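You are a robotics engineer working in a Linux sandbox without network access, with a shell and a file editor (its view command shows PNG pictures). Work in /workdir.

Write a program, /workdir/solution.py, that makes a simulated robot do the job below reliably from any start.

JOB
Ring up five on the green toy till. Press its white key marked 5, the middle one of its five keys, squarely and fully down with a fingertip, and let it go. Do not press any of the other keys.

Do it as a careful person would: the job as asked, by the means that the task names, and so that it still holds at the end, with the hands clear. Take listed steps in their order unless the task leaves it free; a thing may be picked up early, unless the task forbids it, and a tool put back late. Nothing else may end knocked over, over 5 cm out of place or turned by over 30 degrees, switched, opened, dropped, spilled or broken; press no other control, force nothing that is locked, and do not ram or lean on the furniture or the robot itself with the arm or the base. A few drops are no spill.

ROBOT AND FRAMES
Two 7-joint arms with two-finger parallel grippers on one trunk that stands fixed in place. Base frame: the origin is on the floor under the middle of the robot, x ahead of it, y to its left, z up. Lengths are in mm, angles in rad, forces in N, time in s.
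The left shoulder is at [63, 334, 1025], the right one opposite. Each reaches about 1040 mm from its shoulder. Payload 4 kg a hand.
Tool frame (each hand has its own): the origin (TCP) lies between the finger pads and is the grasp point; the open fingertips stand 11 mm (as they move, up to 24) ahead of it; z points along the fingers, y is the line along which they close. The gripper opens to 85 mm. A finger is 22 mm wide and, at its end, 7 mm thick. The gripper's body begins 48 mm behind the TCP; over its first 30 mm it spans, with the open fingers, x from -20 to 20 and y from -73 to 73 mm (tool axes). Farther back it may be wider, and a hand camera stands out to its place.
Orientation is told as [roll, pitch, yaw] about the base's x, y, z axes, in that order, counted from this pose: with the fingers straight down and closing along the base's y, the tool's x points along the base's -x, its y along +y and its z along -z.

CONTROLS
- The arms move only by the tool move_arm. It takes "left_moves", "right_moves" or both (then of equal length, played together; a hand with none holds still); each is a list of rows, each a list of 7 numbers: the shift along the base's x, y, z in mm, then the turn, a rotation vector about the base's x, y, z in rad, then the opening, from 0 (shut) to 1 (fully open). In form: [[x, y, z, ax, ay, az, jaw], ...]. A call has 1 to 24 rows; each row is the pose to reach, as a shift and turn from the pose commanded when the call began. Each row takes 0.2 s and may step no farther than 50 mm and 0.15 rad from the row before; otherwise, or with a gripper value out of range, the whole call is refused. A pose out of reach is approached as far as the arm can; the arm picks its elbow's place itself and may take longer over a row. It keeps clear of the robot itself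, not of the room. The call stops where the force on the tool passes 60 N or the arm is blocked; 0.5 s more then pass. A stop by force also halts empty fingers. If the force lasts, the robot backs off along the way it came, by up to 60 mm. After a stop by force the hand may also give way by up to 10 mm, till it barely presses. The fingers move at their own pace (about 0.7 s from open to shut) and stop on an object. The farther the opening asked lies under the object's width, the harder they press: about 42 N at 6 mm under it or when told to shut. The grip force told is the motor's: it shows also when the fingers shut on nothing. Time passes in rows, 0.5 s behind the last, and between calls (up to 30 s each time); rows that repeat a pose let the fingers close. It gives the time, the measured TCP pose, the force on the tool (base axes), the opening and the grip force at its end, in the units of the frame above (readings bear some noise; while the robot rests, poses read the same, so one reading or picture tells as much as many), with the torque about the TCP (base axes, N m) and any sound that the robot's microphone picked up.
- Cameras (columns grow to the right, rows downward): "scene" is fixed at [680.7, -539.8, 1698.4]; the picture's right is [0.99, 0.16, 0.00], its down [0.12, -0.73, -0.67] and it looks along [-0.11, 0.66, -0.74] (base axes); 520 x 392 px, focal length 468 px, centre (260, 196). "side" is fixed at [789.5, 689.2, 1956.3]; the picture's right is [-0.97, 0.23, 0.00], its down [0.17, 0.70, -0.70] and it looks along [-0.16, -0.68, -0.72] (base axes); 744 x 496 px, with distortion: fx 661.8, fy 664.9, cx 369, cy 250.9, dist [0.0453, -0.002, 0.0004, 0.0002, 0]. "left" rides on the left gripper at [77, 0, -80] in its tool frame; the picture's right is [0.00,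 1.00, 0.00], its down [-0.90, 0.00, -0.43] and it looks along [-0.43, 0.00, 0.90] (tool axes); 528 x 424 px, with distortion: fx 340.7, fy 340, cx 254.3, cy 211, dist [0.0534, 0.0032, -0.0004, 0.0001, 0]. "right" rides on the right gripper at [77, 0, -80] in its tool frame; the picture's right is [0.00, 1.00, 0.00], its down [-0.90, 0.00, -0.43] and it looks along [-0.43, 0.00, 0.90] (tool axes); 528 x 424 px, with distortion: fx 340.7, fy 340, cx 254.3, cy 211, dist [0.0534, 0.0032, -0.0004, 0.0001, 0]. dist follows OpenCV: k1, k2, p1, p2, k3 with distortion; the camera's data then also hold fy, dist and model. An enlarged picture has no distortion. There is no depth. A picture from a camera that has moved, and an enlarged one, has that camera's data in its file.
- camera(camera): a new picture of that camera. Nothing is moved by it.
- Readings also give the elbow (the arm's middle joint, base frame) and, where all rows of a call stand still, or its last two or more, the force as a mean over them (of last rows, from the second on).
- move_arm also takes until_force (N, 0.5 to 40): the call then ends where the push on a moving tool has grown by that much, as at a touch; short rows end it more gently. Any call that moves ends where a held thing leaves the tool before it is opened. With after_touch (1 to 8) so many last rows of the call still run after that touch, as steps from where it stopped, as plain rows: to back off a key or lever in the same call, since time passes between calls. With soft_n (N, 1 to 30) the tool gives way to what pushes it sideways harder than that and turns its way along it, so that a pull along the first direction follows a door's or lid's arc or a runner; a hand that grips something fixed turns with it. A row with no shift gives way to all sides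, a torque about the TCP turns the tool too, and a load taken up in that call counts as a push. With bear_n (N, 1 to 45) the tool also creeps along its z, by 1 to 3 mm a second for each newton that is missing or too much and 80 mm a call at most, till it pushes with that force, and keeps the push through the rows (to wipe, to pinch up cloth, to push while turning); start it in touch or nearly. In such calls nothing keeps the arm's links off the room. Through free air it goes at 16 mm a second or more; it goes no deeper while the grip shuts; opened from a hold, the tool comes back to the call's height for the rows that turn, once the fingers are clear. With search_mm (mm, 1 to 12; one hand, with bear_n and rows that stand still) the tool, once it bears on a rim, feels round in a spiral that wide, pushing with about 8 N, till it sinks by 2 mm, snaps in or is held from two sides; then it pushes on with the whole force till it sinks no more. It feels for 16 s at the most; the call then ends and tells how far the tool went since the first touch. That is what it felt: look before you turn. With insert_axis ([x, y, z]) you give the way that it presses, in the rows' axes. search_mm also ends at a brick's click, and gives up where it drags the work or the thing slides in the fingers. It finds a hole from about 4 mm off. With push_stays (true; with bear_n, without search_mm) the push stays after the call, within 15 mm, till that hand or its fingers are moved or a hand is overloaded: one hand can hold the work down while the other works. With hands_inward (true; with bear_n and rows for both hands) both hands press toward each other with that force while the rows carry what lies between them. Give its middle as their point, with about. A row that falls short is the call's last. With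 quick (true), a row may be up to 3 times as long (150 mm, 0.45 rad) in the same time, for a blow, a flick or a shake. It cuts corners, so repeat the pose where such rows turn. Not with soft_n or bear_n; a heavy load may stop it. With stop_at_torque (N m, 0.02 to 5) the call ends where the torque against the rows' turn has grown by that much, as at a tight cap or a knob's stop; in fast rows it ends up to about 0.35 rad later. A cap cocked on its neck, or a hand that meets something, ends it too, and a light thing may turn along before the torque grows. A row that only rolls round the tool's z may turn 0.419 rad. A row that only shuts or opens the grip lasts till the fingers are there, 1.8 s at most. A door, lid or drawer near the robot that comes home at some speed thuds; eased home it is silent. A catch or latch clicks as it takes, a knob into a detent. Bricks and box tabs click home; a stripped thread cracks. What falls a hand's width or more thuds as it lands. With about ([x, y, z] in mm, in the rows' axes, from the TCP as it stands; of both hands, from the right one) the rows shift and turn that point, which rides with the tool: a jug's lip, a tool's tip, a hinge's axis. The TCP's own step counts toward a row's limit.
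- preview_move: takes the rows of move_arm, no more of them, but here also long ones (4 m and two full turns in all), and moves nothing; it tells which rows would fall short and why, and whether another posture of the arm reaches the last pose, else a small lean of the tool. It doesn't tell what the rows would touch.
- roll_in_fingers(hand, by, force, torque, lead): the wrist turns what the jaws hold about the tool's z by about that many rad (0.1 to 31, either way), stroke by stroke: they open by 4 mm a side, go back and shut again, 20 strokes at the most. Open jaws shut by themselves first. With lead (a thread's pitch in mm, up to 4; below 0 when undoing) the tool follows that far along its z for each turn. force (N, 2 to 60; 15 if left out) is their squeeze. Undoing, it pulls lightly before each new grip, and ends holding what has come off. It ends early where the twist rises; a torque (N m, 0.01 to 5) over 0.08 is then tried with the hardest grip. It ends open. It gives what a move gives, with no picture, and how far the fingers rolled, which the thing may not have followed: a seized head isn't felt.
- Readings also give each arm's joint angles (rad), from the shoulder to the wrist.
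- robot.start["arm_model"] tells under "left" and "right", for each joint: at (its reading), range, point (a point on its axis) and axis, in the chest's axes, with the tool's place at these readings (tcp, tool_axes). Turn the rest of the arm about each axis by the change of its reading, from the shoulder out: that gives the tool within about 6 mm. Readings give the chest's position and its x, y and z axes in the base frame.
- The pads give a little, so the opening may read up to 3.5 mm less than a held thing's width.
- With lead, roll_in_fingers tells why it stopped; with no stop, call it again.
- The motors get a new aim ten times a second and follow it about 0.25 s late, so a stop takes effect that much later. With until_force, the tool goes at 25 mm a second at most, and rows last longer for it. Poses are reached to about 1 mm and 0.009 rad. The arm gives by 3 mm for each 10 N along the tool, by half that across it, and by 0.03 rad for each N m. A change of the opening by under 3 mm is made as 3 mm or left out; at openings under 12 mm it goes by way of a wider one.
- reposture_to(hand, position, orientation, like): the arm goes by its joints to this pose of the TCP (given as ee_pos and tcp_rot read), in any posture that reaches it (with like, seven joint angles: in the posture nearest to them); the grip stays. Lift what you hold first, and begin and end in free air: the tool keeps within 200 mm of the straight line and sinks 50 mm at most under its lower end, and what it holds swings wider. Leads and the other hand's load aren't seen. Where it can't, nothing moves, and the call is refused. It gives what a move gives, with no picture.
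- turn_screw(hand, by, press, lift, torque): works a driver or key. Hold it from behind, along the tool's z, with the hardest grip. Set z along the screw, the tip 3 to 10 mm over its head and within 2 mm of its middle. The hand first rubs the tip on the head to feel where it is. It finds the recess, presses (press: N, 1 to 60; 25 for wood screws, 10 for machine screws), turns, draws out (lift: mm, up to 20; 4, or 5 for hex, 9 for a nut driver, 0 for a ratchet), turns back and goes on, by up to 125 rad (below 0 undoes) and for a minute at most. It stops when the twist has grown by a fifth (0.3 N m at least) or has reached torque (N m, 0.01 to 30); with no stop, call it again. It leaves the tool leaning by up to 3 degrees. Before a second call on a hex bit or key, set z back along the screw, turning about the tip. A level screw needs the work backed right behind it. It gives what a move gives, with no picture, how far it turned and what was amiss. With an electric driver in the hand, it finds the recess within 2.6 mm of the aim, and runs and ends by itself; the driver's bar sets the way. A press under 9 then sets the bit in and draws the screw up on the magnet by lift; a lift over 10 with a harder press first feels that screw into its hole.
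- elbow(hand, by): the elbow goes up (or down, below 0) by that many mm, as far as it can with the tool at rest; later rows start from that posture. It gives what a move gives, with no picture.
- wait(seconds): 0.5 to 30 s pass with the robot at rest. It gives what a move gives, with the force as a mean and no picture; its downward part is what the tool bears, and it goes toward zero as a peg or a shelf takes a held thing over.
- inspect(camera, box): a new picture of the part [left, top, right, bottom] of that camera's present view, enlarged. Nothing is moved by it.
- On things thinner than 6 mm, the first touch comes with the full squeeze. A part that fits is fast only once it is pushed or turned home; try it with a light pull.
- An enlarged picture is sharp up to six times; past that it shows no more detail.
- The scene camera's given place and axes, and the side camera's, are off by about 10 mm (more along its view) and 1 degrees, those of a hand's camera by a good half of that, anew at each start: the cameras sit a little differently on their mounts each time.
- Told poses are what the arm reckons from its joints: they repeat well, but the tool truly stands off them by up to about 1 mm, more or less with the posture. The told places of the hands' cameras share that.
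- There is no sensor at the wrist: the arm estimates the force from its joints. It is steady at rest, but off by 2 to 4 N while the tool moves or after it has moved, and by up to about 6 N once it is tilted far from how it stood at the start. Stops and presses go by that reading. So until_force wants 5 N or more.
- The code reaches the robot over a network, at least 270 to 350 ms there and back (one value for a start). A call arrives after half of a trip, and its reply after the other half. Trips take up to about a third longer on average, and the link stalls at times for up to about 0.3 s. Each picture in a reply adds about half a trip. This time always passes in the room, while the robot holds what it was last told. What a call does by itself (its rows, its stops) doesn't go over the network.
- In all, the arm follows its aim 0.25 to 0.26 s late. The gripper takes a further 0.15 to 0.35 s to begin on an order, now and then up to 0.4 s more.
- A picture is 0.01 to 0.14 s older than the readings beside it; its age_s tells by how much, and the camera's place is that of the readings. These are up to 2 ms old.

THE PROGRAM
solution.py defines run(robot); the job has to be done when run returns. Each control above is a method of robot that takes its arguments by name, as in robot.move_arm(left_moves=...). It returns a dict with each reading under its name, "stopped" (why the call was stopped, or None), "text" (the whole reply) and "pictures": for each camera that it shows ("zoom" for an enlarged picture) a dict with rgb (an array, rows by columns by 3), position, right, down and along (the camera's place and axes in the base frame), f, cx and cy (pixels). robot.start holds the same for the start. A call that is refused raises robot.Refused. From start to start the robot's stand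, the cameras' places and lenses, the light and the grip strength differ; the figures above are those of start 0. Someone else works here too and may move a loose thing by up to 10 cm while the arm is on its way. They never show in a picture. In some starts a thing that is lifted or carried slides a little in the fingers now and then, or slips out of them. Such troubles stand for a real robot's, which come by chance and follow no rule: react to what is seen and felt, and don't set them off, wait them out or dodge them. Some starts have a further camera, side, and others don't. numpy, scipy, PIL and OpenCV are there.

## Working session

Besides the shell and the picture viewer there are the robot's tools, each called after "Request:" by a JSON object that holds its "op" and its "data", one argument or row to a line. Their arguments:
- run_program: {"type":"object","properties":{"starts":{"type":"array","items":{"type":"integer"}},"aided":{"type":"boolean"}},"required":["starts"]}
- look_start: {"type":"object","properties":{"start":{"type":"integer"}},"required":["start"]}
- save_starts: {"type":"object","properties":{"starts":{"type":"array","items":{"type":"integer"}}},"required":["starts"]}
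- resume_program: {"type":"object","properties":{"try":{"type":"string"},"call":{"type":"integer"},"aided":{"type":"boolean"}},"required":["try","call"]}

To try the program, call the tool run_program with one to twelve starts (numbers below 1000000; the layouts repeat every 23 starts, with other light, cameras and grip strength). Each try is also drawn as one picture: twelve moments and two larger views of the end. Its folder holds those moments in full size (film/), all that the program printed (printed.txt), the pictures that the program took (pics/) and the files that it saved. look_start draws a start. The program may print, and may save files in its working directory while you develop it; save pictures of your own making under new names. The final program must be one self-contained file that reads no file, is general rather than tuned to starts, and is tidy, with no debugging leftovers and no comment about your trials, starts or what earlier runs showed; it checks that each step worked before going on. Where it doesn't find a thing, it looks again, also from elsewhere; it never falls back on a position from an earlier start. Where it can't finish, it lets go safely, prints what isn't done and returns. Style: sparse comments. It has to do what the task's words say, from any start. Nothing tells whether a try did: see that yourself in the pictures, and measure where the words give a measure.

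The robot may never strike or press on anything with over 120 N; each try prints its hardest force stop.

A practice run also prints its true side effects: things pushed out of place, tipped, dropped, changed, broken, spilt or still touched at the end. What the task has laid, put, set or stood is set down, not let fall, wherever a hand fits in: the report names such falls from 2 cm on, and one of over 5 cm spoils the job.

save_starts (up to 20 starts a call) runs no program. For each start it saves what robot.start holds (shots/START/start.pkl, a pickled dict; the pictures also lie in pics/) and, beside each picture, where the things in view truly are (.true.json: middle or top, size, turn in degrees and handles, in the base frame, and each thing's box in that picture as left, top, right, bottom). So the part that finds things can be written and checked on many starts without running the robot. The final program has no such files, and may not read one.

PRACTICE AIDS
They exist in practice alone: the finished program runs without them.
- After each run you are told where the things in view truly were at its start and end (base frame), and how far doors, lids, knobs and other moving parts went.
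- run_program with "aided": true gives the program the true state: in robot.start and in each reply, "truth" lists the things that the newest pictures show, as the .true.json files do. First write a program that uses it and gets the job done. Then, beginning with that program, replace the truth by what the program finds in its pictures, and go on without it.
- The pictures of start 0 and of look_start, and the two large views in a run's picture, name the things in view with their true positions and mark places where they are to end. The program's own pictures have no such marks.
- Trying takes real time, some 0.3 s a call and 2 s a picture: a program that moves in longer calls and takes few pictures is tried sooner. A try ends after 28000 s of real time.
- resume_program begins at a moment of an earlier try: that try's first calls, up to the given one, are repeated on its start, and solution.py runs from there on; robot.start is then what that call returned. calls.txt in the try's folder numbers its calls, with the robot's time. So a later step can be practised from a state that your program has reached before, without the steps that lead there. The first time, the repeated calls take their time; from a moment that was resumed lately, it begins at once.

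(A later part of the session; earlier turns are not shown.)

Request:
{"op": "run_program", "data": {
  "starts": [2,9,13,15,16,17,18,19],
  "aided": true
}}

```text
start 2: the program ran to its end; ended at 360 s after 243 calls; force stops 0; side effects: none; picture: runs/011_start2/film.png
truly, at the start (base frame, mm): toy till five key middle [880.0, 0.0, 993.0], slid to -0.0 (shut 0.0, open 2.0)
truly, at the end (base frame, mm): toy till five key middle [897.0, 6.0, 993.0], slid to -0.0 (shut 0.0, open 2.0); toy till ten key middle [897.0, -29.0, 993.0], slid to -0.0 (shut 0.0, open 2.0); toy till two key middle [898.0, 41.0, 993.0], slid to -0.0 (shut 0.0, open 2.0); toy till sale key middle [896.0, -64.0, 993.0], slid to -0.0 (shut 0.0, open 2.0); toy till one key middle [898.0, 76.0, 993.0], slid to -0.0 (shut 0.0, open 2.0); toy till middle [937.0, 6.0, 982.0], turned -91.0 degrees; toy till drawer middle [927.0, 6.0, 937.0], slid to 0.0 (shut 0.0, open 100.0); washing machine program dial middle [764.0, 84.0, 785.0], turned to 0.0 degrees (shut 0.0, open 315.0); washing machine soap drawer middle [835.0, 266.0, 771.0], slid to 0.0 (shut 0.0, open 180.0)
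truly, parts that move: toy till five key slides from 0 (shut) to 2 (open) mm: -0 at the start, -0 to 2 on the way, -0 at the end; toy till ten key slides from 0 (shut) to 2 (open) mm: -0 at the start, -0 to -0 on the way, -0 at the end; toy till sale key slides from 0 (shut) to 2 (open) mm: -0 at the start, -0 to -0 on the way, -0 at the end; toy till two key slides from 0 (shut) to 2 (open) mm: -0 at the start, -0 to -0 on the way, -0 at the end; toy till one key slides from 0 (shut) to 2 (open) mm: -0 at the start, -0 to -0 on the way, -0 at the end; toy till drawer slides from 0 (shut) to 100 (open) mm: 0 at the start, 0 to 0.1 on the way, 0 at the end; washing machine program dial turns from 0 (shut) to 315 (open) degrees: 0 at the start, 0 to 0 on the way, 0 at the end; washing machine power button slides from 0 (shut) to 2 (open) mm: -0 at the start, -0 to -0 on the way, -0 at the end
staged 8.4 [0.372, 0.367, -0.003, 0.908, 0.0, 1.868, 0.017] None
tilt 40 right

start 9: the program ran to its end; ended at 364 s after 243 calls; force stops 0; side effects: none; picture: runs/011_start9/film.png
truly, at the start (base frame, mm): toy till five key middle [880.0, -50.0, 993.0], slid to -0.0 (shut 0.0, open 2.0)
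truly, at the end (base frame, mm): toy till five key middle [896.0, -46.0, 993.0], slid to -0.0 (shut 0.0, open 2.0); toy till ten key middle [896.0, -81.0, 993.0], slid to -0.0 (shut 0.0, open 2.0); toy till two key middle [896.0, -11.0, 993.0], slid to -0.0 (shut 0.0, open 2.0); toy till sale key middle [895.0, -116.0, 993.0], slid to -0.0 (shut 0.0, open 2.0); toy till one key middle [897.0, 24.0, 993.0], slid to -0.0 (shut 0.0, open 2.0); toy till middle [936.0, -46.0, 982.0], turned -91.0 degrees; toy till drawer middle [925.0, -46.0, 937.0], slid to 0.0 (shut 0.0, open 100.0); washing machine program dial middle [764.0, 34.0, 785.0], turned to 0.0 degrees (shut 0.0, open 315.0); washing machine soap drawer middle [835.0, 216.0, 771.0], slid to 0.0 (shut 0.0, open 180.0)
truly, parts that move: toy till five key slides from 0 (shut) to 2 (open) mm: -0 at the start, -0 to 2 on the way, -0 at the end; toy till sale key slides from 0 (shut) to 2 (open) mm: -0 at the start, -0 to -0 on the way, -0 at the end; toy till ten key slides from 0 (shut) to 2 (open) mm: -0 at the start, -0 to -0 on the way, -0 at the end; toy till two key slides from 0 (shut) to 2 (open) mm: -0 at the start, -0 to -0 on the way, -0 at the end; toy till one key slides from 0 (shut) to 2 (open) mm: -0 at the start, -0 to -0 on the way, -0 at the end; toy till drawer slides from 0 (shut) to 100 (open) mm: 0 at the start, 0 to 0.1 on the way, 0 at the end; washing machine program dial turns from 0 (shut) to 315 (open) degrees: 0 at the start, 0 to 0 on the way, 0 at the end; washing machine power button slides from 0 (shut) to 2 (open) mm: -0 at the start, -0 to -0 on the way, -0 at the end
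staged 8.5 [0.323, 0.365, 0.002, 0.911, 0.0, 1.864, 0.017] None
tilt 37 right

start 13: the program ran to its end; ended at 376 s after 243 calls; force stops 0; side effects: none; picture: runs/011_start13/film.png
truly, at the start (base frame, mm): toy till five key middle [880.0, 50.0, 993.0], slid to -0.0 (shut 0.0, open 2.0)
truly, at the end (base frame, mm): toy till five key middle [889.0, 47.0, 993.0], slid to -0.0 (shut 0.0, open 2.0); toy till two key middle [889.0, 82.0, 993.0], slid to -0.0 (shut 0.0, open 2.0); toy till ten key middle [889.0, 12.0, 993.0], slid to -0.0 (shut 0.0, open 2.0); toy till one key middle [889.0, 117.0, 993.0], slid to -0.0 (shut 0.0, open 2.0); toy till sale key middle [889.0, -23.0, 993.0], slid to -0.0 (shut 0.0, open 2.0); toy till middle [929.0, 48.0, 982.0], turned -90.0 degrees; toy till drawer middle [919.0, 48.0, 937.0], slid to 0.0 (shut 0.0, open 100.0); washing machine program dial middle [764.0, 134.0, 785.0], turned to 0.0 degrees (shut 0.0, open 315.0); washing machine power button middle [771.0, -71.0, 767.0], slid to -0.0 (shut 0.0, open 2.0); washing machine start button middle [771.0, -121.0, 767.0], slid to -0.0 (shut 0.0, open 2.0); washing machine soap drawer middle [835.0, 316.0, 771.0], slid to 0.0 (shut 0.0, open 180.0)
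truly, parts that move: toy till five key slides from 0 (shut) to 2 (open) mm: -0 at the start, -0 to 2 on the way, -0 at the end; toy till one key slides from 0 (shut) to 2 (open) mm: -0 at the start, -0 to -0 on the way, -0 at the end; toy till two key slides from 0 (shut) to 2 (open) mm: -0 at the start, -0 to -0 on the way, -0 at the end; toy till ten key slides from 0 (shut) to 2 (open) mm: -0 at the start, -0 to -0 on the way, -0 at the end; toy till sale key slides from 0 (shut) to 2 (open) mm: -0 at the start, -0 to -0 on the way, -0 at the end; toy till drawer slides from 0 (shut) to 100 (open) mm: 0 at the start, 0 to 0.1 on the way, 0 at the end; washing machine program dial turns from 0 (shut) to 315 (open) degrees: 0 at the start, 0 to 0 on the way, 0 at the end; washing machine power button slides from 0 (shut) to 2 (open) mm: -0 at the start, -0 to -0 on the way, -0 at the end
staged 8.3 [0.33, 0.367, 0.016, 0.908, -0.005, 1.868, 0.019] None
tilt 37 left
1 [17, 24] (np.float64(0.6127825041924098), 0.7, 'click', 'click', None, 2.0, 2.0, 18.5, np.float64(-1.487217495807613))
1 [17, 24] (np.float64(1.1127825041924098), 0.3, 'click', 'click', None, 2.0, 2.8, 19.4, np.float64(-1.2872174958075675))

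start 15: the program ran to its end; ended at 355 s after 243 calls; force stops 0; side effects: none; picture: runs/011_start15/film.png
truly, at the start (base frame, mm): toy till five key middle [880.0, 50.0, 993.0], slid to -0.0 (shut 0.0, open 2.0)
truly, at the end (base frame, mm): toy till five key middle [897.0, 45.0, 993.0], slid to -0.0 (shut 0.0, open 2.0); toy till two key middle [896.0, 80.0, 993.0], slid to -0.0 (shut 0.0, open 2.0); toy till ten key middle [897.0, 10.0, 993.0], slid to -0.0 (shut 0.0, open 2.0); toy till one key middle [896.0, 115.0, 993.0], slid to -0.0 (shut 0.0, open 2.0); toy till sale key middle [898.0, -25.0, 993.0], slid to -0.0 (shut 0.0, open 2.0); toy till middle [937.0, 45.0, 982.0], turned -89.0 degrees; toy till drawer middle [926.0, 45.0, 937.0], slid to 0.1 (shut 0.0, open 100.0); washing machine power button middle [771.0, -71.0, 767.0], slid to -0.0 (shut 0.0, open 2.0); washing machine start button middle [771.0, -121.0, 767.0], slid to -0.0 (shut 0.0, open 2.0); washing machine soap drawer middle [835.0, 316.0, 771.0], slid to 0.0 (shut 0.0, open 180.0)
truly, parts that move: toy till five key slides from 0 (shut) to 2 (open) mm: -0 at the start, -0 to 2 on the way, -0 at the end; toy till one key slides from 0 (shut) to 2 (open) mm: -0 at the start, -0 to -0 on the way, -0 at the end; toy till two key slides from 0 (shut) to 2 (open) mm: -0 at the start, -0 to -0 on the way, -0 at the end; toy till ten key slides from 0 (shut) to 2 (open) mm: -0 at the start, -0 to -0 on the way, -0 at the end; toy till sale key slides from 0 (shut) to 2 (open) mm: -0 at the start, -0 to -0 on the way, -0 at the end; toy till drawer slides from 0 (shut) to 100 (open) mm: 0 at the start, 0 to 0.1 on the way, 0.1 at the end; washing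 machine program dial turns from 0 (shut) to 315 (open) degrees: 0 at the start, 0 to 0 on the way, 0 at the end; washing machine power button slides from 0 (shut) to 2 (open) mm: -0 at the start, -0 to -0 on the way, -0 at the end
staged 8.1 [0.321, 0.368, -0.002, 0.906, 0.0, 1.869, 0.016] None
tilt 37 left
7 [17, 24] (np.float64(7.912782504192478), -0.0, None, 'click, click', None, 2.0, 3.3, 13.1, np.float64(-2.487217495807613))
7 [15, 26] (np.float64(7.8127825041923415), -0.0, None, 'click, click', None, 2.0, 3.2, 13.5, np.float64(-2.8872174958075902))

start 16: the program ran to its end; ended at 355 s after 243 calls; force stops 0; side effects: none; picture: runs/011_start16/film.png
truly, at the start (base frame, mm): toy till five key middle [880.0, 0.0, 993.0], slid to -0.0 (shut 0.0, open 2.0)
truly, at the end (base frame, mm): toy till five key middle [898.0, -7.0, 993.0], slid to -0.0 (shut 0.0, open 2.0); toy till two key middle [897.0, 28.0, 993.0], slid to -0.0 (shut 0.0, open 2.0); toy till ten key middle [898.0, -42.0, 993.0], slid to -0.0 (shut 0.0, open 2.0); toy till one key middle [897.0, 63.0, 993.0], slid to -0.0 (shut 0.0, open 2.0); toy till sale key middle [899.0, -77.0, 993.0], slid to -0.0 (shut 0.0, open 2.0); toy till middle [938.0, -6.0, 982.0], turned -89.0 degrees; toy till drawer middle [927.0, -6.0, 937.0], slid to 0.0 (shut 0.0, open 100.0); washing machine program dial middle [764.0, 84.0, 785.0], turned to 0.0 degrees (shut 0.0, open 315.0); washing machine power button middle [771.0, -121.0, 767.0], slid to -0.0 (shut 0.0, open 2.0); washing machine start button middle [771.0, -171.0, 767.0], slid to -0.0 (shut 0.0, open 2.0); washing machine soap drawer middle [835.0, 266.0, 771.0], slid to 0.0 (shut 0.0, open 180.0)
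truly, parts that move: toy till five key slides from 0 (shut) to 2 (open) mm: -0 at the start, -0 to 2 on the way, -0 at the end; toy till two key slides from 0 (shut) to 2 (open) mm: -0 at the start, -0 to -0 on the way, -0 at the end; toy till one key slides from 0 (shut) to 2 (open) mm: -0 at the start, -0 to -0 on the way, -0 at the end; toy till ten key slides from 0 (shut) to 2 (open) mm: -0 at the start, -0 to -0 on the way, -0 at the end; toy till sale key slides from 0 (shut) to 2 (open) mm: -0 at the start, -0 to -0 on the way, -0 at the end; toy till drawer slides from 0 (shut) to 100 (open) mm: 0 at the start, 0 to 0.1 on the way, 0 at the end; washing machine program dial turns from 0 (shut) to 315 (open) degrees: 0 at the start, 0 to 0 on the way, 0 at the end; washing machine power button slides from 0 (shut) to 2 (open) mm: -0 at the start, -0 to -0 on the way, -0 at the end
staged 8.3 [0.387, 0.368, 0.028, 0.904, -0.014, 1.871, 0.026] None
tilt 40 left

start 17: the program ran to its end; ended at 346 s after 243 calls; force stops 0; side effects: none; picture: runs/011_start17/film.png
truly, at the start (base frame, mm): toy till five key middle [880.0, 50.0, 993.0], slid to -0.0 (shut 0.0, open 2.0)
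truly, at the end (base frame, mm): toy till five key middle [896.0, 45.0, 993.0], slid to -0.0 (shut 0.0, open 2.0); toy till two key middle [896.0, 80.0, 993.0], slid to -0.0 (shut 0.0, open 2.0); toy till ten key middle [897.0, 10.0, 993.0], slid to -0.0 (shut 0.0, open 2.0); toy till one key middle [896.0, 115.0, 993.0], slid to -0.0 (shut 0.0, open 2.0); toy till sale key middle [897.0, -25.0, 993.0], slid to -0.0 (shut 0.0, open 2.0); toy till middle [936.0, 45.0, 982.0], turned -89.0 degrees; toy till drawer middle [926.0, 45.0, 937.0], slid to 0.0 (shut 0.0, open 100.0); washing machine power button middle [771.0, -71.0, 767.0], slid to -0.0 (shut 0.0, open 2.0); washing machine start button middle [771.0, -121.0, 767.0], slid to -0.0 (shut 0.0, open 2.0); washing machine soap drawer middle [835.0, 316.0, 771.0], slid to 0.0 (shut 0.0, open 180.0)
truly, parts that move: toy till five key slides from 0 (shut) to 2 (open) mm: -0 at the start, -0 to 2 on the way, -0 at the end; toy till one key slides from 0 (shut) to 2 (open) mm: -0 at the start, -0 to -0 on the way, -0 at the end; toy till two key slides from 0 (shut) to 2 (open) mm: -0 at the start, -0 to -0 on the way, -0 at the end; toy till ten key slides from 0 (shut) to 2 (open) mm: -0 at the start, -0 to -0 on the way, -0 at the end; toy till sale key slides from 0 (shut) to 2 (open) mm: -0 at the start, -0 to -0 on the way, -0 at the end; toy till drawer slides from 0 (shut) to 100 (open) mm: 0 at the start, 0 to 0.1 on the way, 0 at the end; washing machine program dial turns from 0 (shut) to 315 (open) degrees: 0 at the start, 0 to 0 on the way, 0 at the end; washing machine power button slides from 0 (shut) to 2 (open) mm: -0 at the start, -0 to -0 on the way, -0 at the end
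staged 8.7 [0.333, 0.367, 0.024, 0.908, -0.01, 1.868, 0.024] None
tilt 37 left
7 [15, 26] (np.float64(7.7127825041924325), -0.0, None, 'click, click', None, 2.0, 1.5, 12.4, np.float64(-2.087217495807522))

start 18: the program ran to its end; ended at 360 s after 243 calls; force stops 0; side effects: none; picture: runs/011_start18/film.png
truly, at the start (base frame, mm): toy till five key middle [880.0, 0.0, 993.0], slid to -0.0 (shut 0.0, open 2.0)
truly, at the end (base frame, mm): toy till five key middle [893.0, -4.0, 993.0], slid to -0.0 (shut 0.0, open 2.0); toy till two key middle [892.0, 31.0, 993.0], slid to -0.0 (shut 0.0, open 2.0); toy till ten key middle [893.0, -39.0, 993.0], slid to -0.0 (shut 0.0, open 2.0); toy till one key middle [892.0, 66.0, 993.0], slid to -0.0 (shut 0.0, open 2.0); toy till sale key middle [893.0, -74.0, 993.0], slid to -0.0 (shut 0.0, open 2.0); toy till middle [933.0, -4.0, 982.0], turned -90.0 degrees; toy till drawer middle [922.0, -4.0, 937.0], slid to 0.0 (shut 0.0, open 100.0); washing machine program dial middle [764.0, 84.0, 785.0], turned to 0.0 degrees (shut 0.0, open 315.0); washing machine power button middle [771.0, -121.0, 767.0], slid to -0.0 (shut 0.0, open 2.0); washing machine start button middle [771.0, -171.0, 767.0], slid to -0.0 (shut 0.0, open 2.0); washing machine soap drawer middle [835.0, 266.0, 771.0], slid to 0.0 (shut 0.0, open 180.0)
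truly, parts that move: toy till five key slides from 0 (shut) to 2 (open) mm: -0 at the start, -0 to 2 on the way, -0 at the end; toy till two key slides from 0 (shut) to 2 (open) mm: -0 at the start, -0 to -0 on the way, -0 at the end; toy till one key slides from 0 (shut) to 2 (open) mm: -0 at the start, -0 to -0 on the way, -0 at the end; toy till ten key slides from 0 (shut) to 2 (open) mm: -0 at the start, -0 to -0 on the way, -0 at the end; toy till sale key slides from 0 (shut) to 2 (open) mm: -0 at the start, -0 to -0 on the way, -0 at the end; toy till drawer slides from 0 (shut) to 100 (open) mm: 0 at the start, 0 to 0.1 on the way, 0 at the end; washing machine program dial turns from 0 (shut) to 315 (open) degrees: 0 at the start, 0 to 0 on the way, 0 at the end; washing machine power button slides from 0 (shut) to 2 (open) mm: -0 at the start, -0 to -0 on the way, -0 at the end
staged 8.1 [0.354, 0.363, -0.031, 0.913, 0.01, 1.862, 0.01] None
tilt 40 left

start 19: the program ran to its end; ended at 356 s after 243 calls; force stops 0; side effects: none; picture: runs/011_start19/film.png
truly, at the start (base frame, mm): toy till five key middle [880.0, 50.0, 993.0], slid to -0.0 (shut 0.0, open 2.0)
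truly, at the end (base frame, mm): toy till five key middle [892.0, 46.0, 993.0], slid to -0.0 (shut 0.0, open 2.0); toy till two key middle [892.0, 81.0, 993.0], slid to -0.0 (shut 0.0, open 2.0); toy till ten key middle [892.0, 11.0, 993.0], slid to -0.0 (shut 0.0, open 2.0); toy till one key middle [892.0, 116.0, 993.0], slid to -0.0 (shut 0.0, open 2.0); toy till sale key middle [893.0, -24.0, 993.0], slid to -0.0 (shut 0.0, open 2.0); toy till middle [932.0, 46.0, 982.0], turned -90.0 degrees; toy till drawer middle [922.0, 46.0, 937.0], slid to 0.0 (shut 0.0, open 100.0); washing machine power button middle [771.0, -71.0, 767.0], slid to -0.0 (shut 0.0, open 2.0); washing machine start button middle [771.0, -121.0, 767.0], slid to -0.0 (shut 0.0, open 2.0); washing machine soap drawer middle [835.0, 316.0, 771.0], slid to 0.0 (shut 0.0, open 180.0)
truly, parts that move: toy till five key slides from 0 (shut) to 2 (open) mm: -0 at the start, -0 to 2 on the way, -0 at the end; toy till one key slides from 0 (shut) to 2 (open) mm: -0 at the start, -0 to -0 on the way, -0 at the end; toy till two key slides from 0 (shut) to 2 (open) mm: -0 at the start, -0 to -0 on the way, -0 at the end; toy till ten key slides from 0 (shut) to 2 (open) mm: -0 at the start, -0 to -0 on the way, -0 at the end; toy till sale key slides from 0 (shut) to 2 (open) mm: -0 at the start, -0 to -0 on the way, -0 at the end; toy till drawer slides from 0 (shut) to 100 (open) mm: 0 at the start, 0 to 0.1 on the way, 0 at the end; washing machine program dial turns from 0 (shut) to 315 (open) degrees: 0 at the start, 0 to 0 on the way, 0 at the end; washing machine power button slides from 0 (shut) to 2 (open) mm: -0 at the start, -0 to -0 on the way, -0 at the end
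staged 8.4 [0.3, 0.368, -0.037, 0.908, 0.014, 1.868, 0.007] None
tilt 37 left
1 [17, 24] (np.float64(-0.2872174958075675), 1.2, 'click', None, None, 2.0, 1.2, 18.5, np.float64(-1.6872174958075448))
1 [13, 25] (np.float64(-0.2872174958075675), 1.6, 'click', None, None, 2.0, 3.8, 20.9, np.float64(-1.6872174958075448))
```

```bash
cd /workdir && ls && cat vis.py && cat t4.py && python3 t4.py 011
```

```text
exp_body.py
exp_head.py
m0.png
m1.png
mk.sh
pics
runs
shots
showdisp.py
solution.py
start0
t1.py
t2.py
t3.py
t4.py
t5.py
vis.py
import cv2
import numpy as np
from scipy.optimize import least_squares
from scipy.spatial.transform import Rotation

KEY_PITCH = 35.0
KEY_WIDTH = 27.0


def camera_axes(pic):
    return np.column_stack([pic["right"], pic["down"], pic["along"]])


def lens_rays(pic, pixels):
    """Undistorted rays in the camera's own axes, with unit depth."""
    matrix = np.array([[pic["f"], 0, pic["cx"]], [0, pic.get("fy", pic["f"]), pic["cy"]], [0, 0, 1.0]])
    dist = np.array(pic.get("dist", np.zeros(5)), float)
    flat = cv2.undistortPoints(np.array(pixels, float).reshape(-1, 1, 2), matrix, dist).reshape(-1, 2)
    return np.column_stack([flat, np.ones(len(flat))])


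def smoothed(pic):
    return cv2.GaussianBlur(pic["rgb"].astype(np.float32), (0, 0), 0.8) + 1.0


def till_outlines(rgb):
    """Convex outlines of the green patches, the largest first."""
    r, g, b = cv2.split(rgb)
    green = ((g > 1.4 * r) & (b > 1.15 * r) & (g > 0.85 * b) & (g > 25)).astype(np.uint8)
    green = cv2.morphologyEx(green, cv2.MORPH_OPEN, np.ones((3, 3), np.uint8))
    contours, _ = cv2.findContours(green, cv2.RETR_EXTERNAL, cv2.CHAIN_APPROX_SIMPLE)
    contours = sorted((c for c in contours if cv2.contourArea(c) > 400), key=cv2.contourArea, reverse=True)
    return [cv2.convexHull(c) for c in contours[:3]]


def find_keys(pic):
    """Whole round white or orange patches on green, as seen on a level plane 1 mm under the camera."""
    rgb = smoothed(pic)
    r, g, b = cv2.split(rgb)
    keys = []
    for outline in till_outlines(rgb):
        inside = cv2.fillConvexPoly(np.zeros(r.shape, np.uint8), outline, 1) > 0
        body = np.median(rgb[inside & (g > 1.4 * r)], axis=0)
        white = (r > 0.72 * g) & (r < 1.3 * g) & (b > 0.7 * g) & (r > 0.8 * body[1])
        orange = (r > 1.3 * g) & (r > 0.55 * body[1]) & (r > 1.6 * b)
        for is_orange, mask in ((False, white), (True, orange)):
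            mask = cv2.morphologyEx((mask & inside).astype(np.uint8), cv2.MORPH_OPEN, np.ones((2, 2), np.uint8), anchor=(0, 0)) if 0 else (mask & inside).astype(np.uint8)
            for contour in cv2.findContours(mask, cv2.RETR_EXTERNAL, cv2.CHAIN_APPROX_NONE)[0]:
                if cv2.contourArea(contour) < 25:
                    continue
                rays = lens_rays(pic, cv2.convexHull(contour)) @ camera_axes(pic).T
                if rays[:, 2].max() > -0.1:
                    continue
                rim = (rays[:, :2] / -rays[:, 2:]).astype(np.float32)
                m = cv2.moments(rim * 1000)
                if m["m00"] <= 0:
                    continue
                centre = np.array([m["m10"], m["m01"]]) / m["m00"] / 1000
                width = 2 * np.sqrt(m["m00"] / np.pi) / 1000
                radii = np.linalg.norm(rim - centre, axis=1)
                solid = cv2.contourArea(contour) / cv2.contourArea(cv2.convexHull(contour))
                if radii.max() > 0.66 * width or solid < 0.7:
                    continue
                ray = np.linalg.solve(camera_axes(pic), [*centre, -1.0])
                keys.append({"at": centre, "width": width, "orange": is_orange, "ray": ray / ray[2], "c": contour, "q": (radii.max()/width, solid)})
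    return keys


def find_row(pic):
    """The longest evenly spaced row of keys, starting with the orange one if that shows."""
    keys = find_keys(pic)
    best = []
    for first in keys:
        for second in keys:
            step = second["at"] - first["at"]
            pitch = np.linalg.norm(step)
            if second["orange"] or pitch == 0 or not 0.6 < first["width"] / pitch < 1.0:
                continue
            row = [first, second]
            while len(row) < 5:
                aim = row[-1]["at"] + (row[-1]["at"] - first["at"]) / (len(row) - 1)
                near = [k for k in keys if not k["orange"] and np.linalg.norm(k["at"] - aim) < 0.2 * pitch
                        and 0.6 < k["width"] / pitch < 1.0]
                if not near:
                    break
                row.append(near[0])
            if len(row) > len(best):
                best = row
    return best if len(best) >= 3 else []


def rough_place(pic):
    row = find_row(pic)
    if not row:
        return None
    at = np.array([k["at"] for k in row])
    drop = KEY_PITCH * (len(row) - 1) / np.linalg.norm(at[-1] - at[0])
    middle = at[2] if row[0]["orange"] else at.mean(axis=0)
    return pic["position"] + drop * np.array([*middle, -1.0])


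def fit_row(views, guess):
    """Fits the key row and the hand camera's mounting error to pictures from several sides."""
    def misses(x):
        along = x[4] * np.array([np.cos(x[3]), np.sin(x[3]), 0.0])
        slant = Rotation.from_rotvec(x[8:11]).as_matrix()
        out = []
        for pic, row in views:
            axes = camera_axes(pic)
            keys = x[:3] + np.outer(np.arange(len(row)) - 2, along)
            seen = ((keys - pic["position"]) @ axes - x[5:8]) @ slant
            rays = np.array([k["ray"] for k in row])
            out.append((seen - rays * seen[:, 2:])[:, :2].ravel())
        return np.concatenate(out)

    def cost(x):
        return np.concatenate([misses(x) / SIG, [(x[4] - KEY_PITCH) / SP], x[5:8] / 4.0, x[8:11] / 0.008])

    row = views[0][1]
    step = row[-1]["at"] - row[0]["at"]
    x = np.concatenate([guess, [np.arctan2(step[1], step[0]), KEY_PITCH], np.zeros(6)])
    x = least_squares(cost, x, x_scale=[1, 1, 1, 0.01, 1, 1, 1, 1, 0.01, 0.01, 0.01]).x
    return x, np.sqrt(np.mean(misses(x) ** 2))
SIG=0.5;SP=0.2


def display_window(pic):
    """The pale window in the yellow display, straightened, as a grey picture."""
    rgb = smoothed(pic)
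    r, g, b = cv2.split(rgb)
    yellow = ((r > 1.8 * b) & (g > 1.6 * b) & (g > 0.62 * r) & (g < 1.2 * r)).astype(np.uint8)
    yellow = cv2.morphologyEx(yellow, cv2.MORPH_CLOSE, np.ones((3, 3), np.uint8))
    contours, tree = cv2.findContours(yellow, cv2.RETR_CCOMP, cv2.CHAIN_APPROX_NONE)
    holes = [cv2.convexHull(c) for i, c in enumerate(contours) if tree[0][i][3] >= 0 and cv2.contourArea(c) > 600]
    for hole in sorted(holes, key=cv2.contourArea, reverse=True):
        corners = cv2.approxPolyDP(hole, 0.025 * cv2.arcLength(hole, True), True).reshape(-1, 2)
        if len(corners) != 4:
            continue
        corners = corners[np.argsort(corners[:, 0])]
        left, right = (sorted(side, key=lambda p: p[1]) for side in (corners[:2], corners[2:]))
        warp = cv2.getPerspectiveTransform(np.float32(left + right), np.float32([[0, 0], [0, 80], [300, 0], [300, 80]]))
        return cv2.warpPerspective(pic["rgb"][..., 1].copy(), warp, (300, 80), flags=cv2.INTER_CUBIC)[5:-5, 20:-20]
    return None


def read_window(window):
    """The display's figures as text, with ? for any figure that is neither 0 nor 5."""
    if window is None:
        return ""
    window = cv2.GaussianBlur(window, (0, 0), 1.5)
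    ink = (window < 0.55 * np.median(window)).astype(np.uint8)
    count, labels, stats, _ = cv2.connectedComponentsWithStats(ink)
    text = ""
    for i in sorted(range(1, count), key=lambda i: stats[i, 0]):
        x, y, w, h, _ = stats[i]
        if h < 0.5 * len(window):
            continue
        figure = cv2.resize((labels[y:y + h, x:x + w] == i).astype(np.float32), (20, 40), interpolation=cv2.INTER_AREA)
        inked = tuple(bool(figure[rows, cols].mean() > 0.25) for rows in (slice(9, 12), slice(24, 27))
                      for cols in (slice(0, 7), slice(13, 20)))
        hollow = figure[9:12, 9:12].mean() < 0.4 and figure[24:27, 8:11].mean() < 0.4
        shapes = {(True, True, True, True): "0", (True, False, False, True): "5"}
        text += shapes.get(inked, "?") if hollow and w < 1.1 * h else "?"
    return text
import sys,glob,pickle,collections
from vis import *
rows=[];fin=[]
for run in sys.argv[1:]:
  for f in sorted(glob.glob(f'runs/{run}_*/disp.pkl')):
    D=pickle.load(open(f,'rb')); X=pickle.load(open(f.replace('disp','extra'),'rb'))
    fin.append(D[-1][1]); prev='0'; nb=0
    off=np.median([x[-1] for x in X])+2.4
    for (n,w),x in zip(D,X):
        d=read_window(w)[-1:]
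        assert d in ('0','5'),(f,n,d)
        bad=d==prev or 'click, click' in str(x[3]); nb+=d==prev
        if bad: print(f[5:17],n,'z',round(x[0]-off,1),x[1:4],'parity' if d==prev else '')
        rows.append((n.split(' ',1)[1],x[0]-off,bad,x[7]-x[6])); prev=d
    print(f,'expected',5*(len(D)+nb))
for prof in sorted({r[0] for r in rows}):
    print(prof,[(z,sum(r[2] for r in rows if r[0]==prof and round(r[1])==z),sum(1 for r in rows if r[0]==prof and round(r[1])==z)) for z in range(-3,11)])
cv2.imwrite('m0.png',np.hstack(fin)[:,:2000])
011_start13/ z1 [15, 26] z -0.3 (0.4, None, 'click') parity
011_start13/ z1 [17, 24] z -0.6 (0.7, 'click', 'click') parity
011_start13/ z1 [17, 24] z -0.1 (0.3, 'click', 'click') parity
runs/011_start13/disp.pkl expected 315
011_start15/ z7 [17, 24] z 8.3 (-0.0, None, 'click, click') parity
011_start15/ z7 [15, 26] z 8.1 (-0.0, None, 'click, click') parity
runs/011_start15/disp.pkl expected 310
runs/011_start16/disp.pkl expected 300
011_start17/ z5 [13, 25] z 5.8 (-0.0, None, 'click') parity
011_start17/ z7 [15, 26] z 7.5 (-0.0, None, 'click, click') parity
runs/011_start17/disp.pkl expected 310
011_start18/ z7 [15, 26] z 9.5 (-0.0, None, 'click') parity
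runs/011_start18/disp.pkl expected 305
011_start19/ z1 [15, 26] z -0.6 (0.6, None, 'click') parity
011_start19/ z1 [15, 26] z -1.0 (1.2, None, 'click') parity
runs/011_start19/disp.pkl expected 310
runs/011_start2/disp.pkl expected 300
runs/011_start9/disp.pkl expected 300
[13, 25] [(-3, 0, 0), (-2, 0, 0), (-1, 0, 1), (0, 0, 11), (1, 0, 18), (2, 0, 23), (3, 0, 21), (4, 0, 23), (5, 0, 15), (6, 1, 14), (7, 0, 17), (8, 0, 9), (9, 0, 4), (10, 0, 4)]
[15, 26] [(-3, 0, 0), (-2, 0, 0), (-1, 2, 3), (0, 1, 12), (1, 0, 18), (2, 0, 21), (3, 0, 22), (4, 0, 22), (5, 0, 14), (6, 0, 13), (7, 1, 14), (8, 1, 7), (9, 0, 8), (10, 1, 4)]
[17, 24] [(-3, 0, 0), (-2, 0, 0), (-1, 1, 3), (0, 1, 14), (1, 0, 14), (2, 0, 15), (3, 0, 27), (4, 0, 19), (5, 0, 12), (6, 0, 20), (7, 0, 13), (8, 1, 12), (9, 0, 6), (10, 0, 4)]
```

```bash
cd /workdir && cat t5.py && cat exp_head.py && cat exp_body.py
```

```text
import pickle,numpy as np,glob
from vis import *
np.set_printoptions(precision=2,suppress=True,linewidth=220)
PAD=np.array([11,0,24.])
def project(pic,P,mount=np.zeros(6)):
    seen=((np.atleast_2d(P)-pic['position'])@camera_axes(pic)-mount[:3])@Rotation.from_rotvec(mount[3:]).as_matrix()
    K=np.array([[pic["f"], 0, pic["cx"]], [0, pic.get("fy", pic["f"]), pic["cy"]], [0, 0, 1.0]])
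    return cv2.projectPoints(seen,np.zeros(3),np.zeros(3),K,np.array(pic['dist'],float))[0].reshape(-1,2)
def fingertip(pic,guess):
    r,g,b=cv2.split(smoothed(pic))
    u,v=np.round(guess).astype(int)
    win=np.s_[v-30:v+35,u-50:u+50]
    tint=((g+b)/2-r)[win]
    mask=(tint<0.5*np.median(tint[:10])).astype(np.uint8)
    n,lab=cv2.connectedComponents(mask)
    m=lab==lab[-1,50]
    top=np.argmax(m.sum(1)>=15)
    cols=np.nonzero(m[top+4])[0]
    c=int(cols.mean())
    prof=tint[top-6:top+6,c-8:c+9].mean(1); prof=np.clip((prof-prof[-2:].mean())/(prof[:2].mean()-prof[-2:].mean()),0,1)
    edge=top-6.5+prof.sum()
    return np.array([u-50+cols.mean(),v-30+edge]),len(cols)
def fit(views,guess,tip=None,w=None):
    w=w or [0.5]*len(views)
    def misses(x):
        along = x[4] * np.array([np.cos(x[3]), np.sin(x[3]), 0.0])
        slant = Rotation.from_rotvec(x[8:11]).as_matrix()
        out=[]
        for (pic,row),s in zip(views,w):
            keys = x[:3] + np.outer(np.array(list(row)) - 2, along)
            seen = ((keys - pic["position"]) @ camera_axes(pic) - x[5:8]) @ slant
            rays = np.array([k["ray"] for k in row.values()])
            out.append((seen - rays * seen[:, 2:])[:, :2].ravel()/s)
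        if tip is not None:
            pic,P,ray=tip
            seen=((P - pic["position"]) @ camera_axes(pic) - x[5:8]) @ slant
            out.append((seen-ray*seen[2])[:2]/0.2)
        return np.concatenate(out)
    def cost(x): return np.concatenate([misses(x),[(x[4]-35)/0.05],x[5:8]/[5,5,12],x[8:]/0.008])
    row=views[0][1]; step=row[4]['at']-row[0]['at']
    x=np.concatenate([guess,[np.arctan2(step[1],step[0]),35],np.zeros(6)])
    x=least_squares(cost,x,x_scale=[1,1,1,.01,1,1,1,1,.01,.01,.01]).x
    return x,np.sqrt(np.mean(misses(x)**2))*.5
if __name__=='__main__':
  E={}
  for f in sorted(glob.glob('runs/00[56]*/views.pkl')):
    if '006_start6' in f: continue
    h,key,log,_=pickle.load(open(f,'rb'))
    V=[(p,dict(enumerate(find_row(p)))) for p,_ in log]
    print(f,h,[len(r) for p,r in V])
    pic,(P,R)=log[7]
    g=project(pic,P+R@PAD)[0]; px,wd=fingertip(pic,g)
    tip=(pic,P+R@PAD,lens_rays(pic,px)[0])
    for name,sub in (('all',[0,1,2,3,4,5,6]),('roll',[0,1,2,6]),('yaw',[0,3,4,6]),('noroll',[0,3,4,5,6])):
        W=[V[i] for i in sub if len(V[i][1])==5]
        x,e=fit(W,rough_place(W[0][0])); y,e2=fit(W,rough_place(W[0][0]),tip)
        E.setdefault(name,[]).append(np.r_[x[:3]-key,y[:3]-key])
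        if name=='all': print('   ',len(W),x[:3]-key,x[5:8],round(e,2),'tip',px-project(pic,P+R@PAD,x[5:])[0],wd,'|',y[:3]-key,y[5:8],np.degrees(y[8:]),round(e2,2))
  for n,e in E.items(): print(n,np.mean(e,0),np.std(e,0))
import numpy as np, pickle
from scipy.spatial.transform import Rotation as Rot
R0=np.diag([-1.,1,-1])
def pose(r,h): return np.array(r[h+'_ee_pos'],float), Rot.from_euler('xyz',r[h+'_tcp_rot']).as_matrix()@R0
def att(az,tilt,roll=0):
    z=np.array([np.sin(tilt)*np.cos(az),np.sin(tilt)*np.sin(az),-np.cos(tilt)])
    y=np.array([np.sin(az),-np.cos(az),0])
    return np.column_stack([np.cross(y,z),y,z])@Rot.from_rotvec([0,0,roll]).as_matrix()
def things(r):
    t=r['truth']; return t if isinstance(t,list) else t['things']
def run(robot):
    r=robot.start
    key=np.array([t for t in things(r) if 'five' in t['name']][0]['handles'][0])
    h='right' if key[1]<0 or (key[1]==0 and r['left_ee_pos'][1]<136) else 'left'
    sh=np.array([63,-334 if h=='right' else 334,1025])
    az=np.arctan2(*(key-sh)[1::-1])
    log=[]
    def go(p,R,jaw=0,hold=0):
        nonlocal r
        p0,Ra=pose(r,h)
        d=p-p0; w=Rot.from_matrix(R@Ra.T).as_rotvec()
        n=int(max(np.linalg.norm(d)/40,np.linalg.norm(w)/0.135,1))+1
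        rows=[[*(d*k/n),*(w*k/n),jaw] for k in range(1,n+1)]
        rows+=rows[-1:]*hold
        r=robot.move_arm(**{h+'_moves':[[float(v) for v in x] for x in rows]})
    u=np.array([np.cos(az),np.sin(az),0])
    R=att(az,0)
    r=robot.reposture_to(hand=h,position=[float(v) for v in [*(sh+450*u)[:2],1200]],orientation=[float(v) for v in Rot.from_matrix(R@R0.T).as_euler('xyz')],like=[float(abs(az)),0.4,0,0.9,0,1.85,0])
    print('staged',r['clock'],r[h+'_joint angles'],r['stopped'])
    for t in range(15,70):
        R=att(az,np.radians(t)); tip=R@np.array([-11,0,24.])
        if np.linalg.norm(key-tip+[0,0,25]-309.5*R[:,2]-sh)<REACH: break
    go(key-tip+[0,0,100]-u*80,R)
    def say(n): print(n,np.round(pose(r,h)[0]+tip-key,1),r[h+'_wrist_force'],r['stopped'],r.get('heard'),[t.get('now') for t in things(r) if 'five' in t['name']],end=' | ')
    def mv(zs,**k):
        nonlocal r
        r=robot.move_arm(**{h+'_moves':[[0,0,float(z),0,0,0,0] for z in zs]},**k)
    def snap(n):
        w=display_window(robot.camera(camera=h)['pictures'][h]); log.append((n,w))
    print('tilt',t,h)
    go(key-tip+[0,0,20],R,hold=1)
    extra=[]
    for z0,steps in [(z,p) for p in ([13,25],[15,26],[17,24]) for z in (1,3,5,7)]*5:
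        key=np.array([t for t in things(r) if 'five' in t['name']][0]['handles'][0])
        d=key-tip+[0,0,z0]-pose(r,h)[0]
        fr=[0.3,0.55,0.75,0.87,0.95,1]
        r=robot.move_arm(**{h+'_moves':[[float(v) for v in [*(d*f),0,0,0,0]] for f in fr]})
        zz=(pose(r,h)[0]+tip-key)[2]; pre=r.get('heard'); f0=r[h+'_wrist_force'][2]; k0=[t.get('now') for t in things(r) if 'five' in t['name']][0]
        mv(-np.array(steps))
        k1=[t.get('now') for t in things(r) if 'five' in t['name']][0]
        extra.append((zz,k0,pre,r.get('heard'),r['stopped'],k1,f0,r[h+'_wrist_force'][2],(pose(r,h)[0]+tip-key)[2]))
        if pre or r.get('heard')!='click' or r['stopped'] or k1<2: print(z0,steps,extra[-1])
        mv([42])
        snap(f'z{z0} {steps}')
    pickle.dump(log,open('disp.pkl','wb'))
    pickle.dump(extra,open('extra.pkl','wb'))
REACH=725
```

```bash
cd /workdir && ls runs | tr '\n' ' '; echo; cat runs/00[1-6]*/printed.txt | grep -i -o -E "(stopp|short|reach|force)[^|]{0,140}" | sed 's/[0-9.-]\+/N/g' | sort | uniq -c | sort -rn | head -20; python3 - <<'E'
import pickle
s=pickle.load(open('shots/0/start.pkl','rb'))
print(s.keys()); print(s['arm_model']['left']); print({k:list(v.keys()) for k,v in s['pictures'].items()})
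print(s['text'][:1500])
E
```

```text
003_start0 004_start0 004_start1 004_start2 005_start2 005_start3 005_start4 005_start5 006_start1 006_start6 006_start7 006_start8 007_start2 007_start6 007_start7 008_start11 008_start2 008_start7 008_start8 008_start9 009_start11 009_start12 009_start13 009_start2 009_start7 009_start9 010_start12 010_start13 010_start14 010_start15 010_start16 010_start2 010_start7 010_start9 011_start13 011_start15 011_start16 011_start17 011_start18 011_start19 011_start2 011_start9 
     14 force: [N, N, N]
     14 force: N
      9 stopped': None, 'text': 'every row is in reach', 'every row is in reach': '', 'pictures': {}}
      5 stopped': None, 'text': 'right hand would fall short: row N (row N: joint N at its end (N is at the shoulder); short by N mm and N rad; no
      4 stopped', 'text', 'clock', 'heard', 'truth', 'pictures']
      4 short by N mm and N rad; no clear posture reaches the last pose from here; it does with the tool turned by [N, N, N] rad about 
      4 reaches the last pose from here; it does with the tool turned by [N, N, N] rad about the base axes)', 'right hand would fall short': '
      2 stopped in row N (left hand): the force on the tool changed by as much as was asked; the commanded pose now lies on the row's line, as far along
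      1 stopped in row N (left hand): the force on the tool changed by as much as was asked; the commanded pose now lies on the row's line, as far along 
      1 short by N mm and N rad; no clear posture reaches the last pose from here; it does with the tool turned by [N, N, N] rad abou
      1 reaches the last pose from here; it does with the tool turned by [N, N, N] rad about the base axes)', 'right hand would fall short':
dict_keys(['stopped', 'text', 'clock', 'left_ee_pos', 'left_tcp_rot', 'left_wrist_force', 'left_moment', 'left_opening', 'left_grasp_force', 'left_joint angles', 'left_elbow', 'right_ee_pos', 'right_tcp_rot', 'right_wrist_force', 'right_moment', 'right_opening', 'right_grasp_force', 'right_joint angles', 'right_elbow', 'chest position', 'chest axes', 'pictures', 'arm_model'])
{'at': [0.57875, 0.15429, -0.074, 1.33919, 0.01222, 1.64881, 2.49163], 'range': [[-3.05433, 3.05433], [-2.19911, 2.19911], [-3.05433, 3.05433], [0.03491, 2.53073], [-3.05433, 3.05433], [-2.04204, 2.04204], [-3.05433, 3.05433]], 'point': [[60.0, 330.0, -128.4], [62.9, 334.5, 0.0], [93.5, 322.2, 207.9], [116.7, 299.4, 415.8], [278.1, 168.4, 432.1], [362.0, 104.3, 440.3], [361.9, 104.3, 272.9]], 'axis': [[0.0, 0.0, -1.0], [0.5469, 0.8372, 0.0], [0.1286, -0.084, 0.9881], [0.6066, 0.7949, -0.0114], [0.7931, -0.6041, 0.0777], [0.6059, 0.7955, 0.0008], [0.0002, 0.0008, -1.0]], 'slides': [False, False, False, False, False, False, False], 'tcp': [362.0, 104.4, 130.8], 'tool_axes': [[-1.0, 0.0009, -0.0002], [0.0009, 1.0, 0.0008], [0.0002, 0.0008, -1.0]]}
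{'scene': ['position', 'right', 'down', 'along', 'f', 'cx', 'cy', 'age_s', 'rgb'], 'right': ['position', 'right', 'down', 'along', 'f', 'cx', 'cy', 'fy', 'dist', 'model', 'age_s', 'rgb'], 'left': ['position', 'right', 'down', 'along', 'f', 'cx', 'cy', 'fy', 'dist', 'model', 'age_s', 'rgb'], 'side': ['position', 'right', 'down', 'along', 'f', 'cx', 'cy', 'fy', 'dist', 'model', 'age_s', 'rgb']}
clock: 0.0
left_ee_pos: [362.2, 104.2, 1155.5]
left_tcp_rot: [0.0, 0.0, -0.002]
left_wrist_force: [0.0, 0.0, 0.0]
left_moment: [0.0, 0.0, 0.0]
left_opening: 85.2
left_grasp_force: 0.1
left_joint angles: [0.579, 0.154, -0.073, 1.339, 0.012, 1.649, 2.492]
left_elbow: [117.1, 299.0, 1441.1]
right_ee_pos: [333.3, -174.0, 1230.0]
right_tcp_rot: [0.0, 0.0, 0.0]
right_wrist_force: [0.0, 0.0, 0.0]
right_moment: [0.0, 0.0, 0.0]
right_opening: 85.2
right_grasp_force: 0.0
right_joint angles: [0.534, 0.035, 0.021, 1.232, -0.002, 1.874, 2.628]
right_elbow: [75.0, -326.9, 1445.3]
chest position: [-0.1, -0.1, 1024.8]
chest axes: [[1.0, -0.0002, 0.0], [0.0002, 1.0, 0.0], [0.0, 0.0, 1.0]]
```

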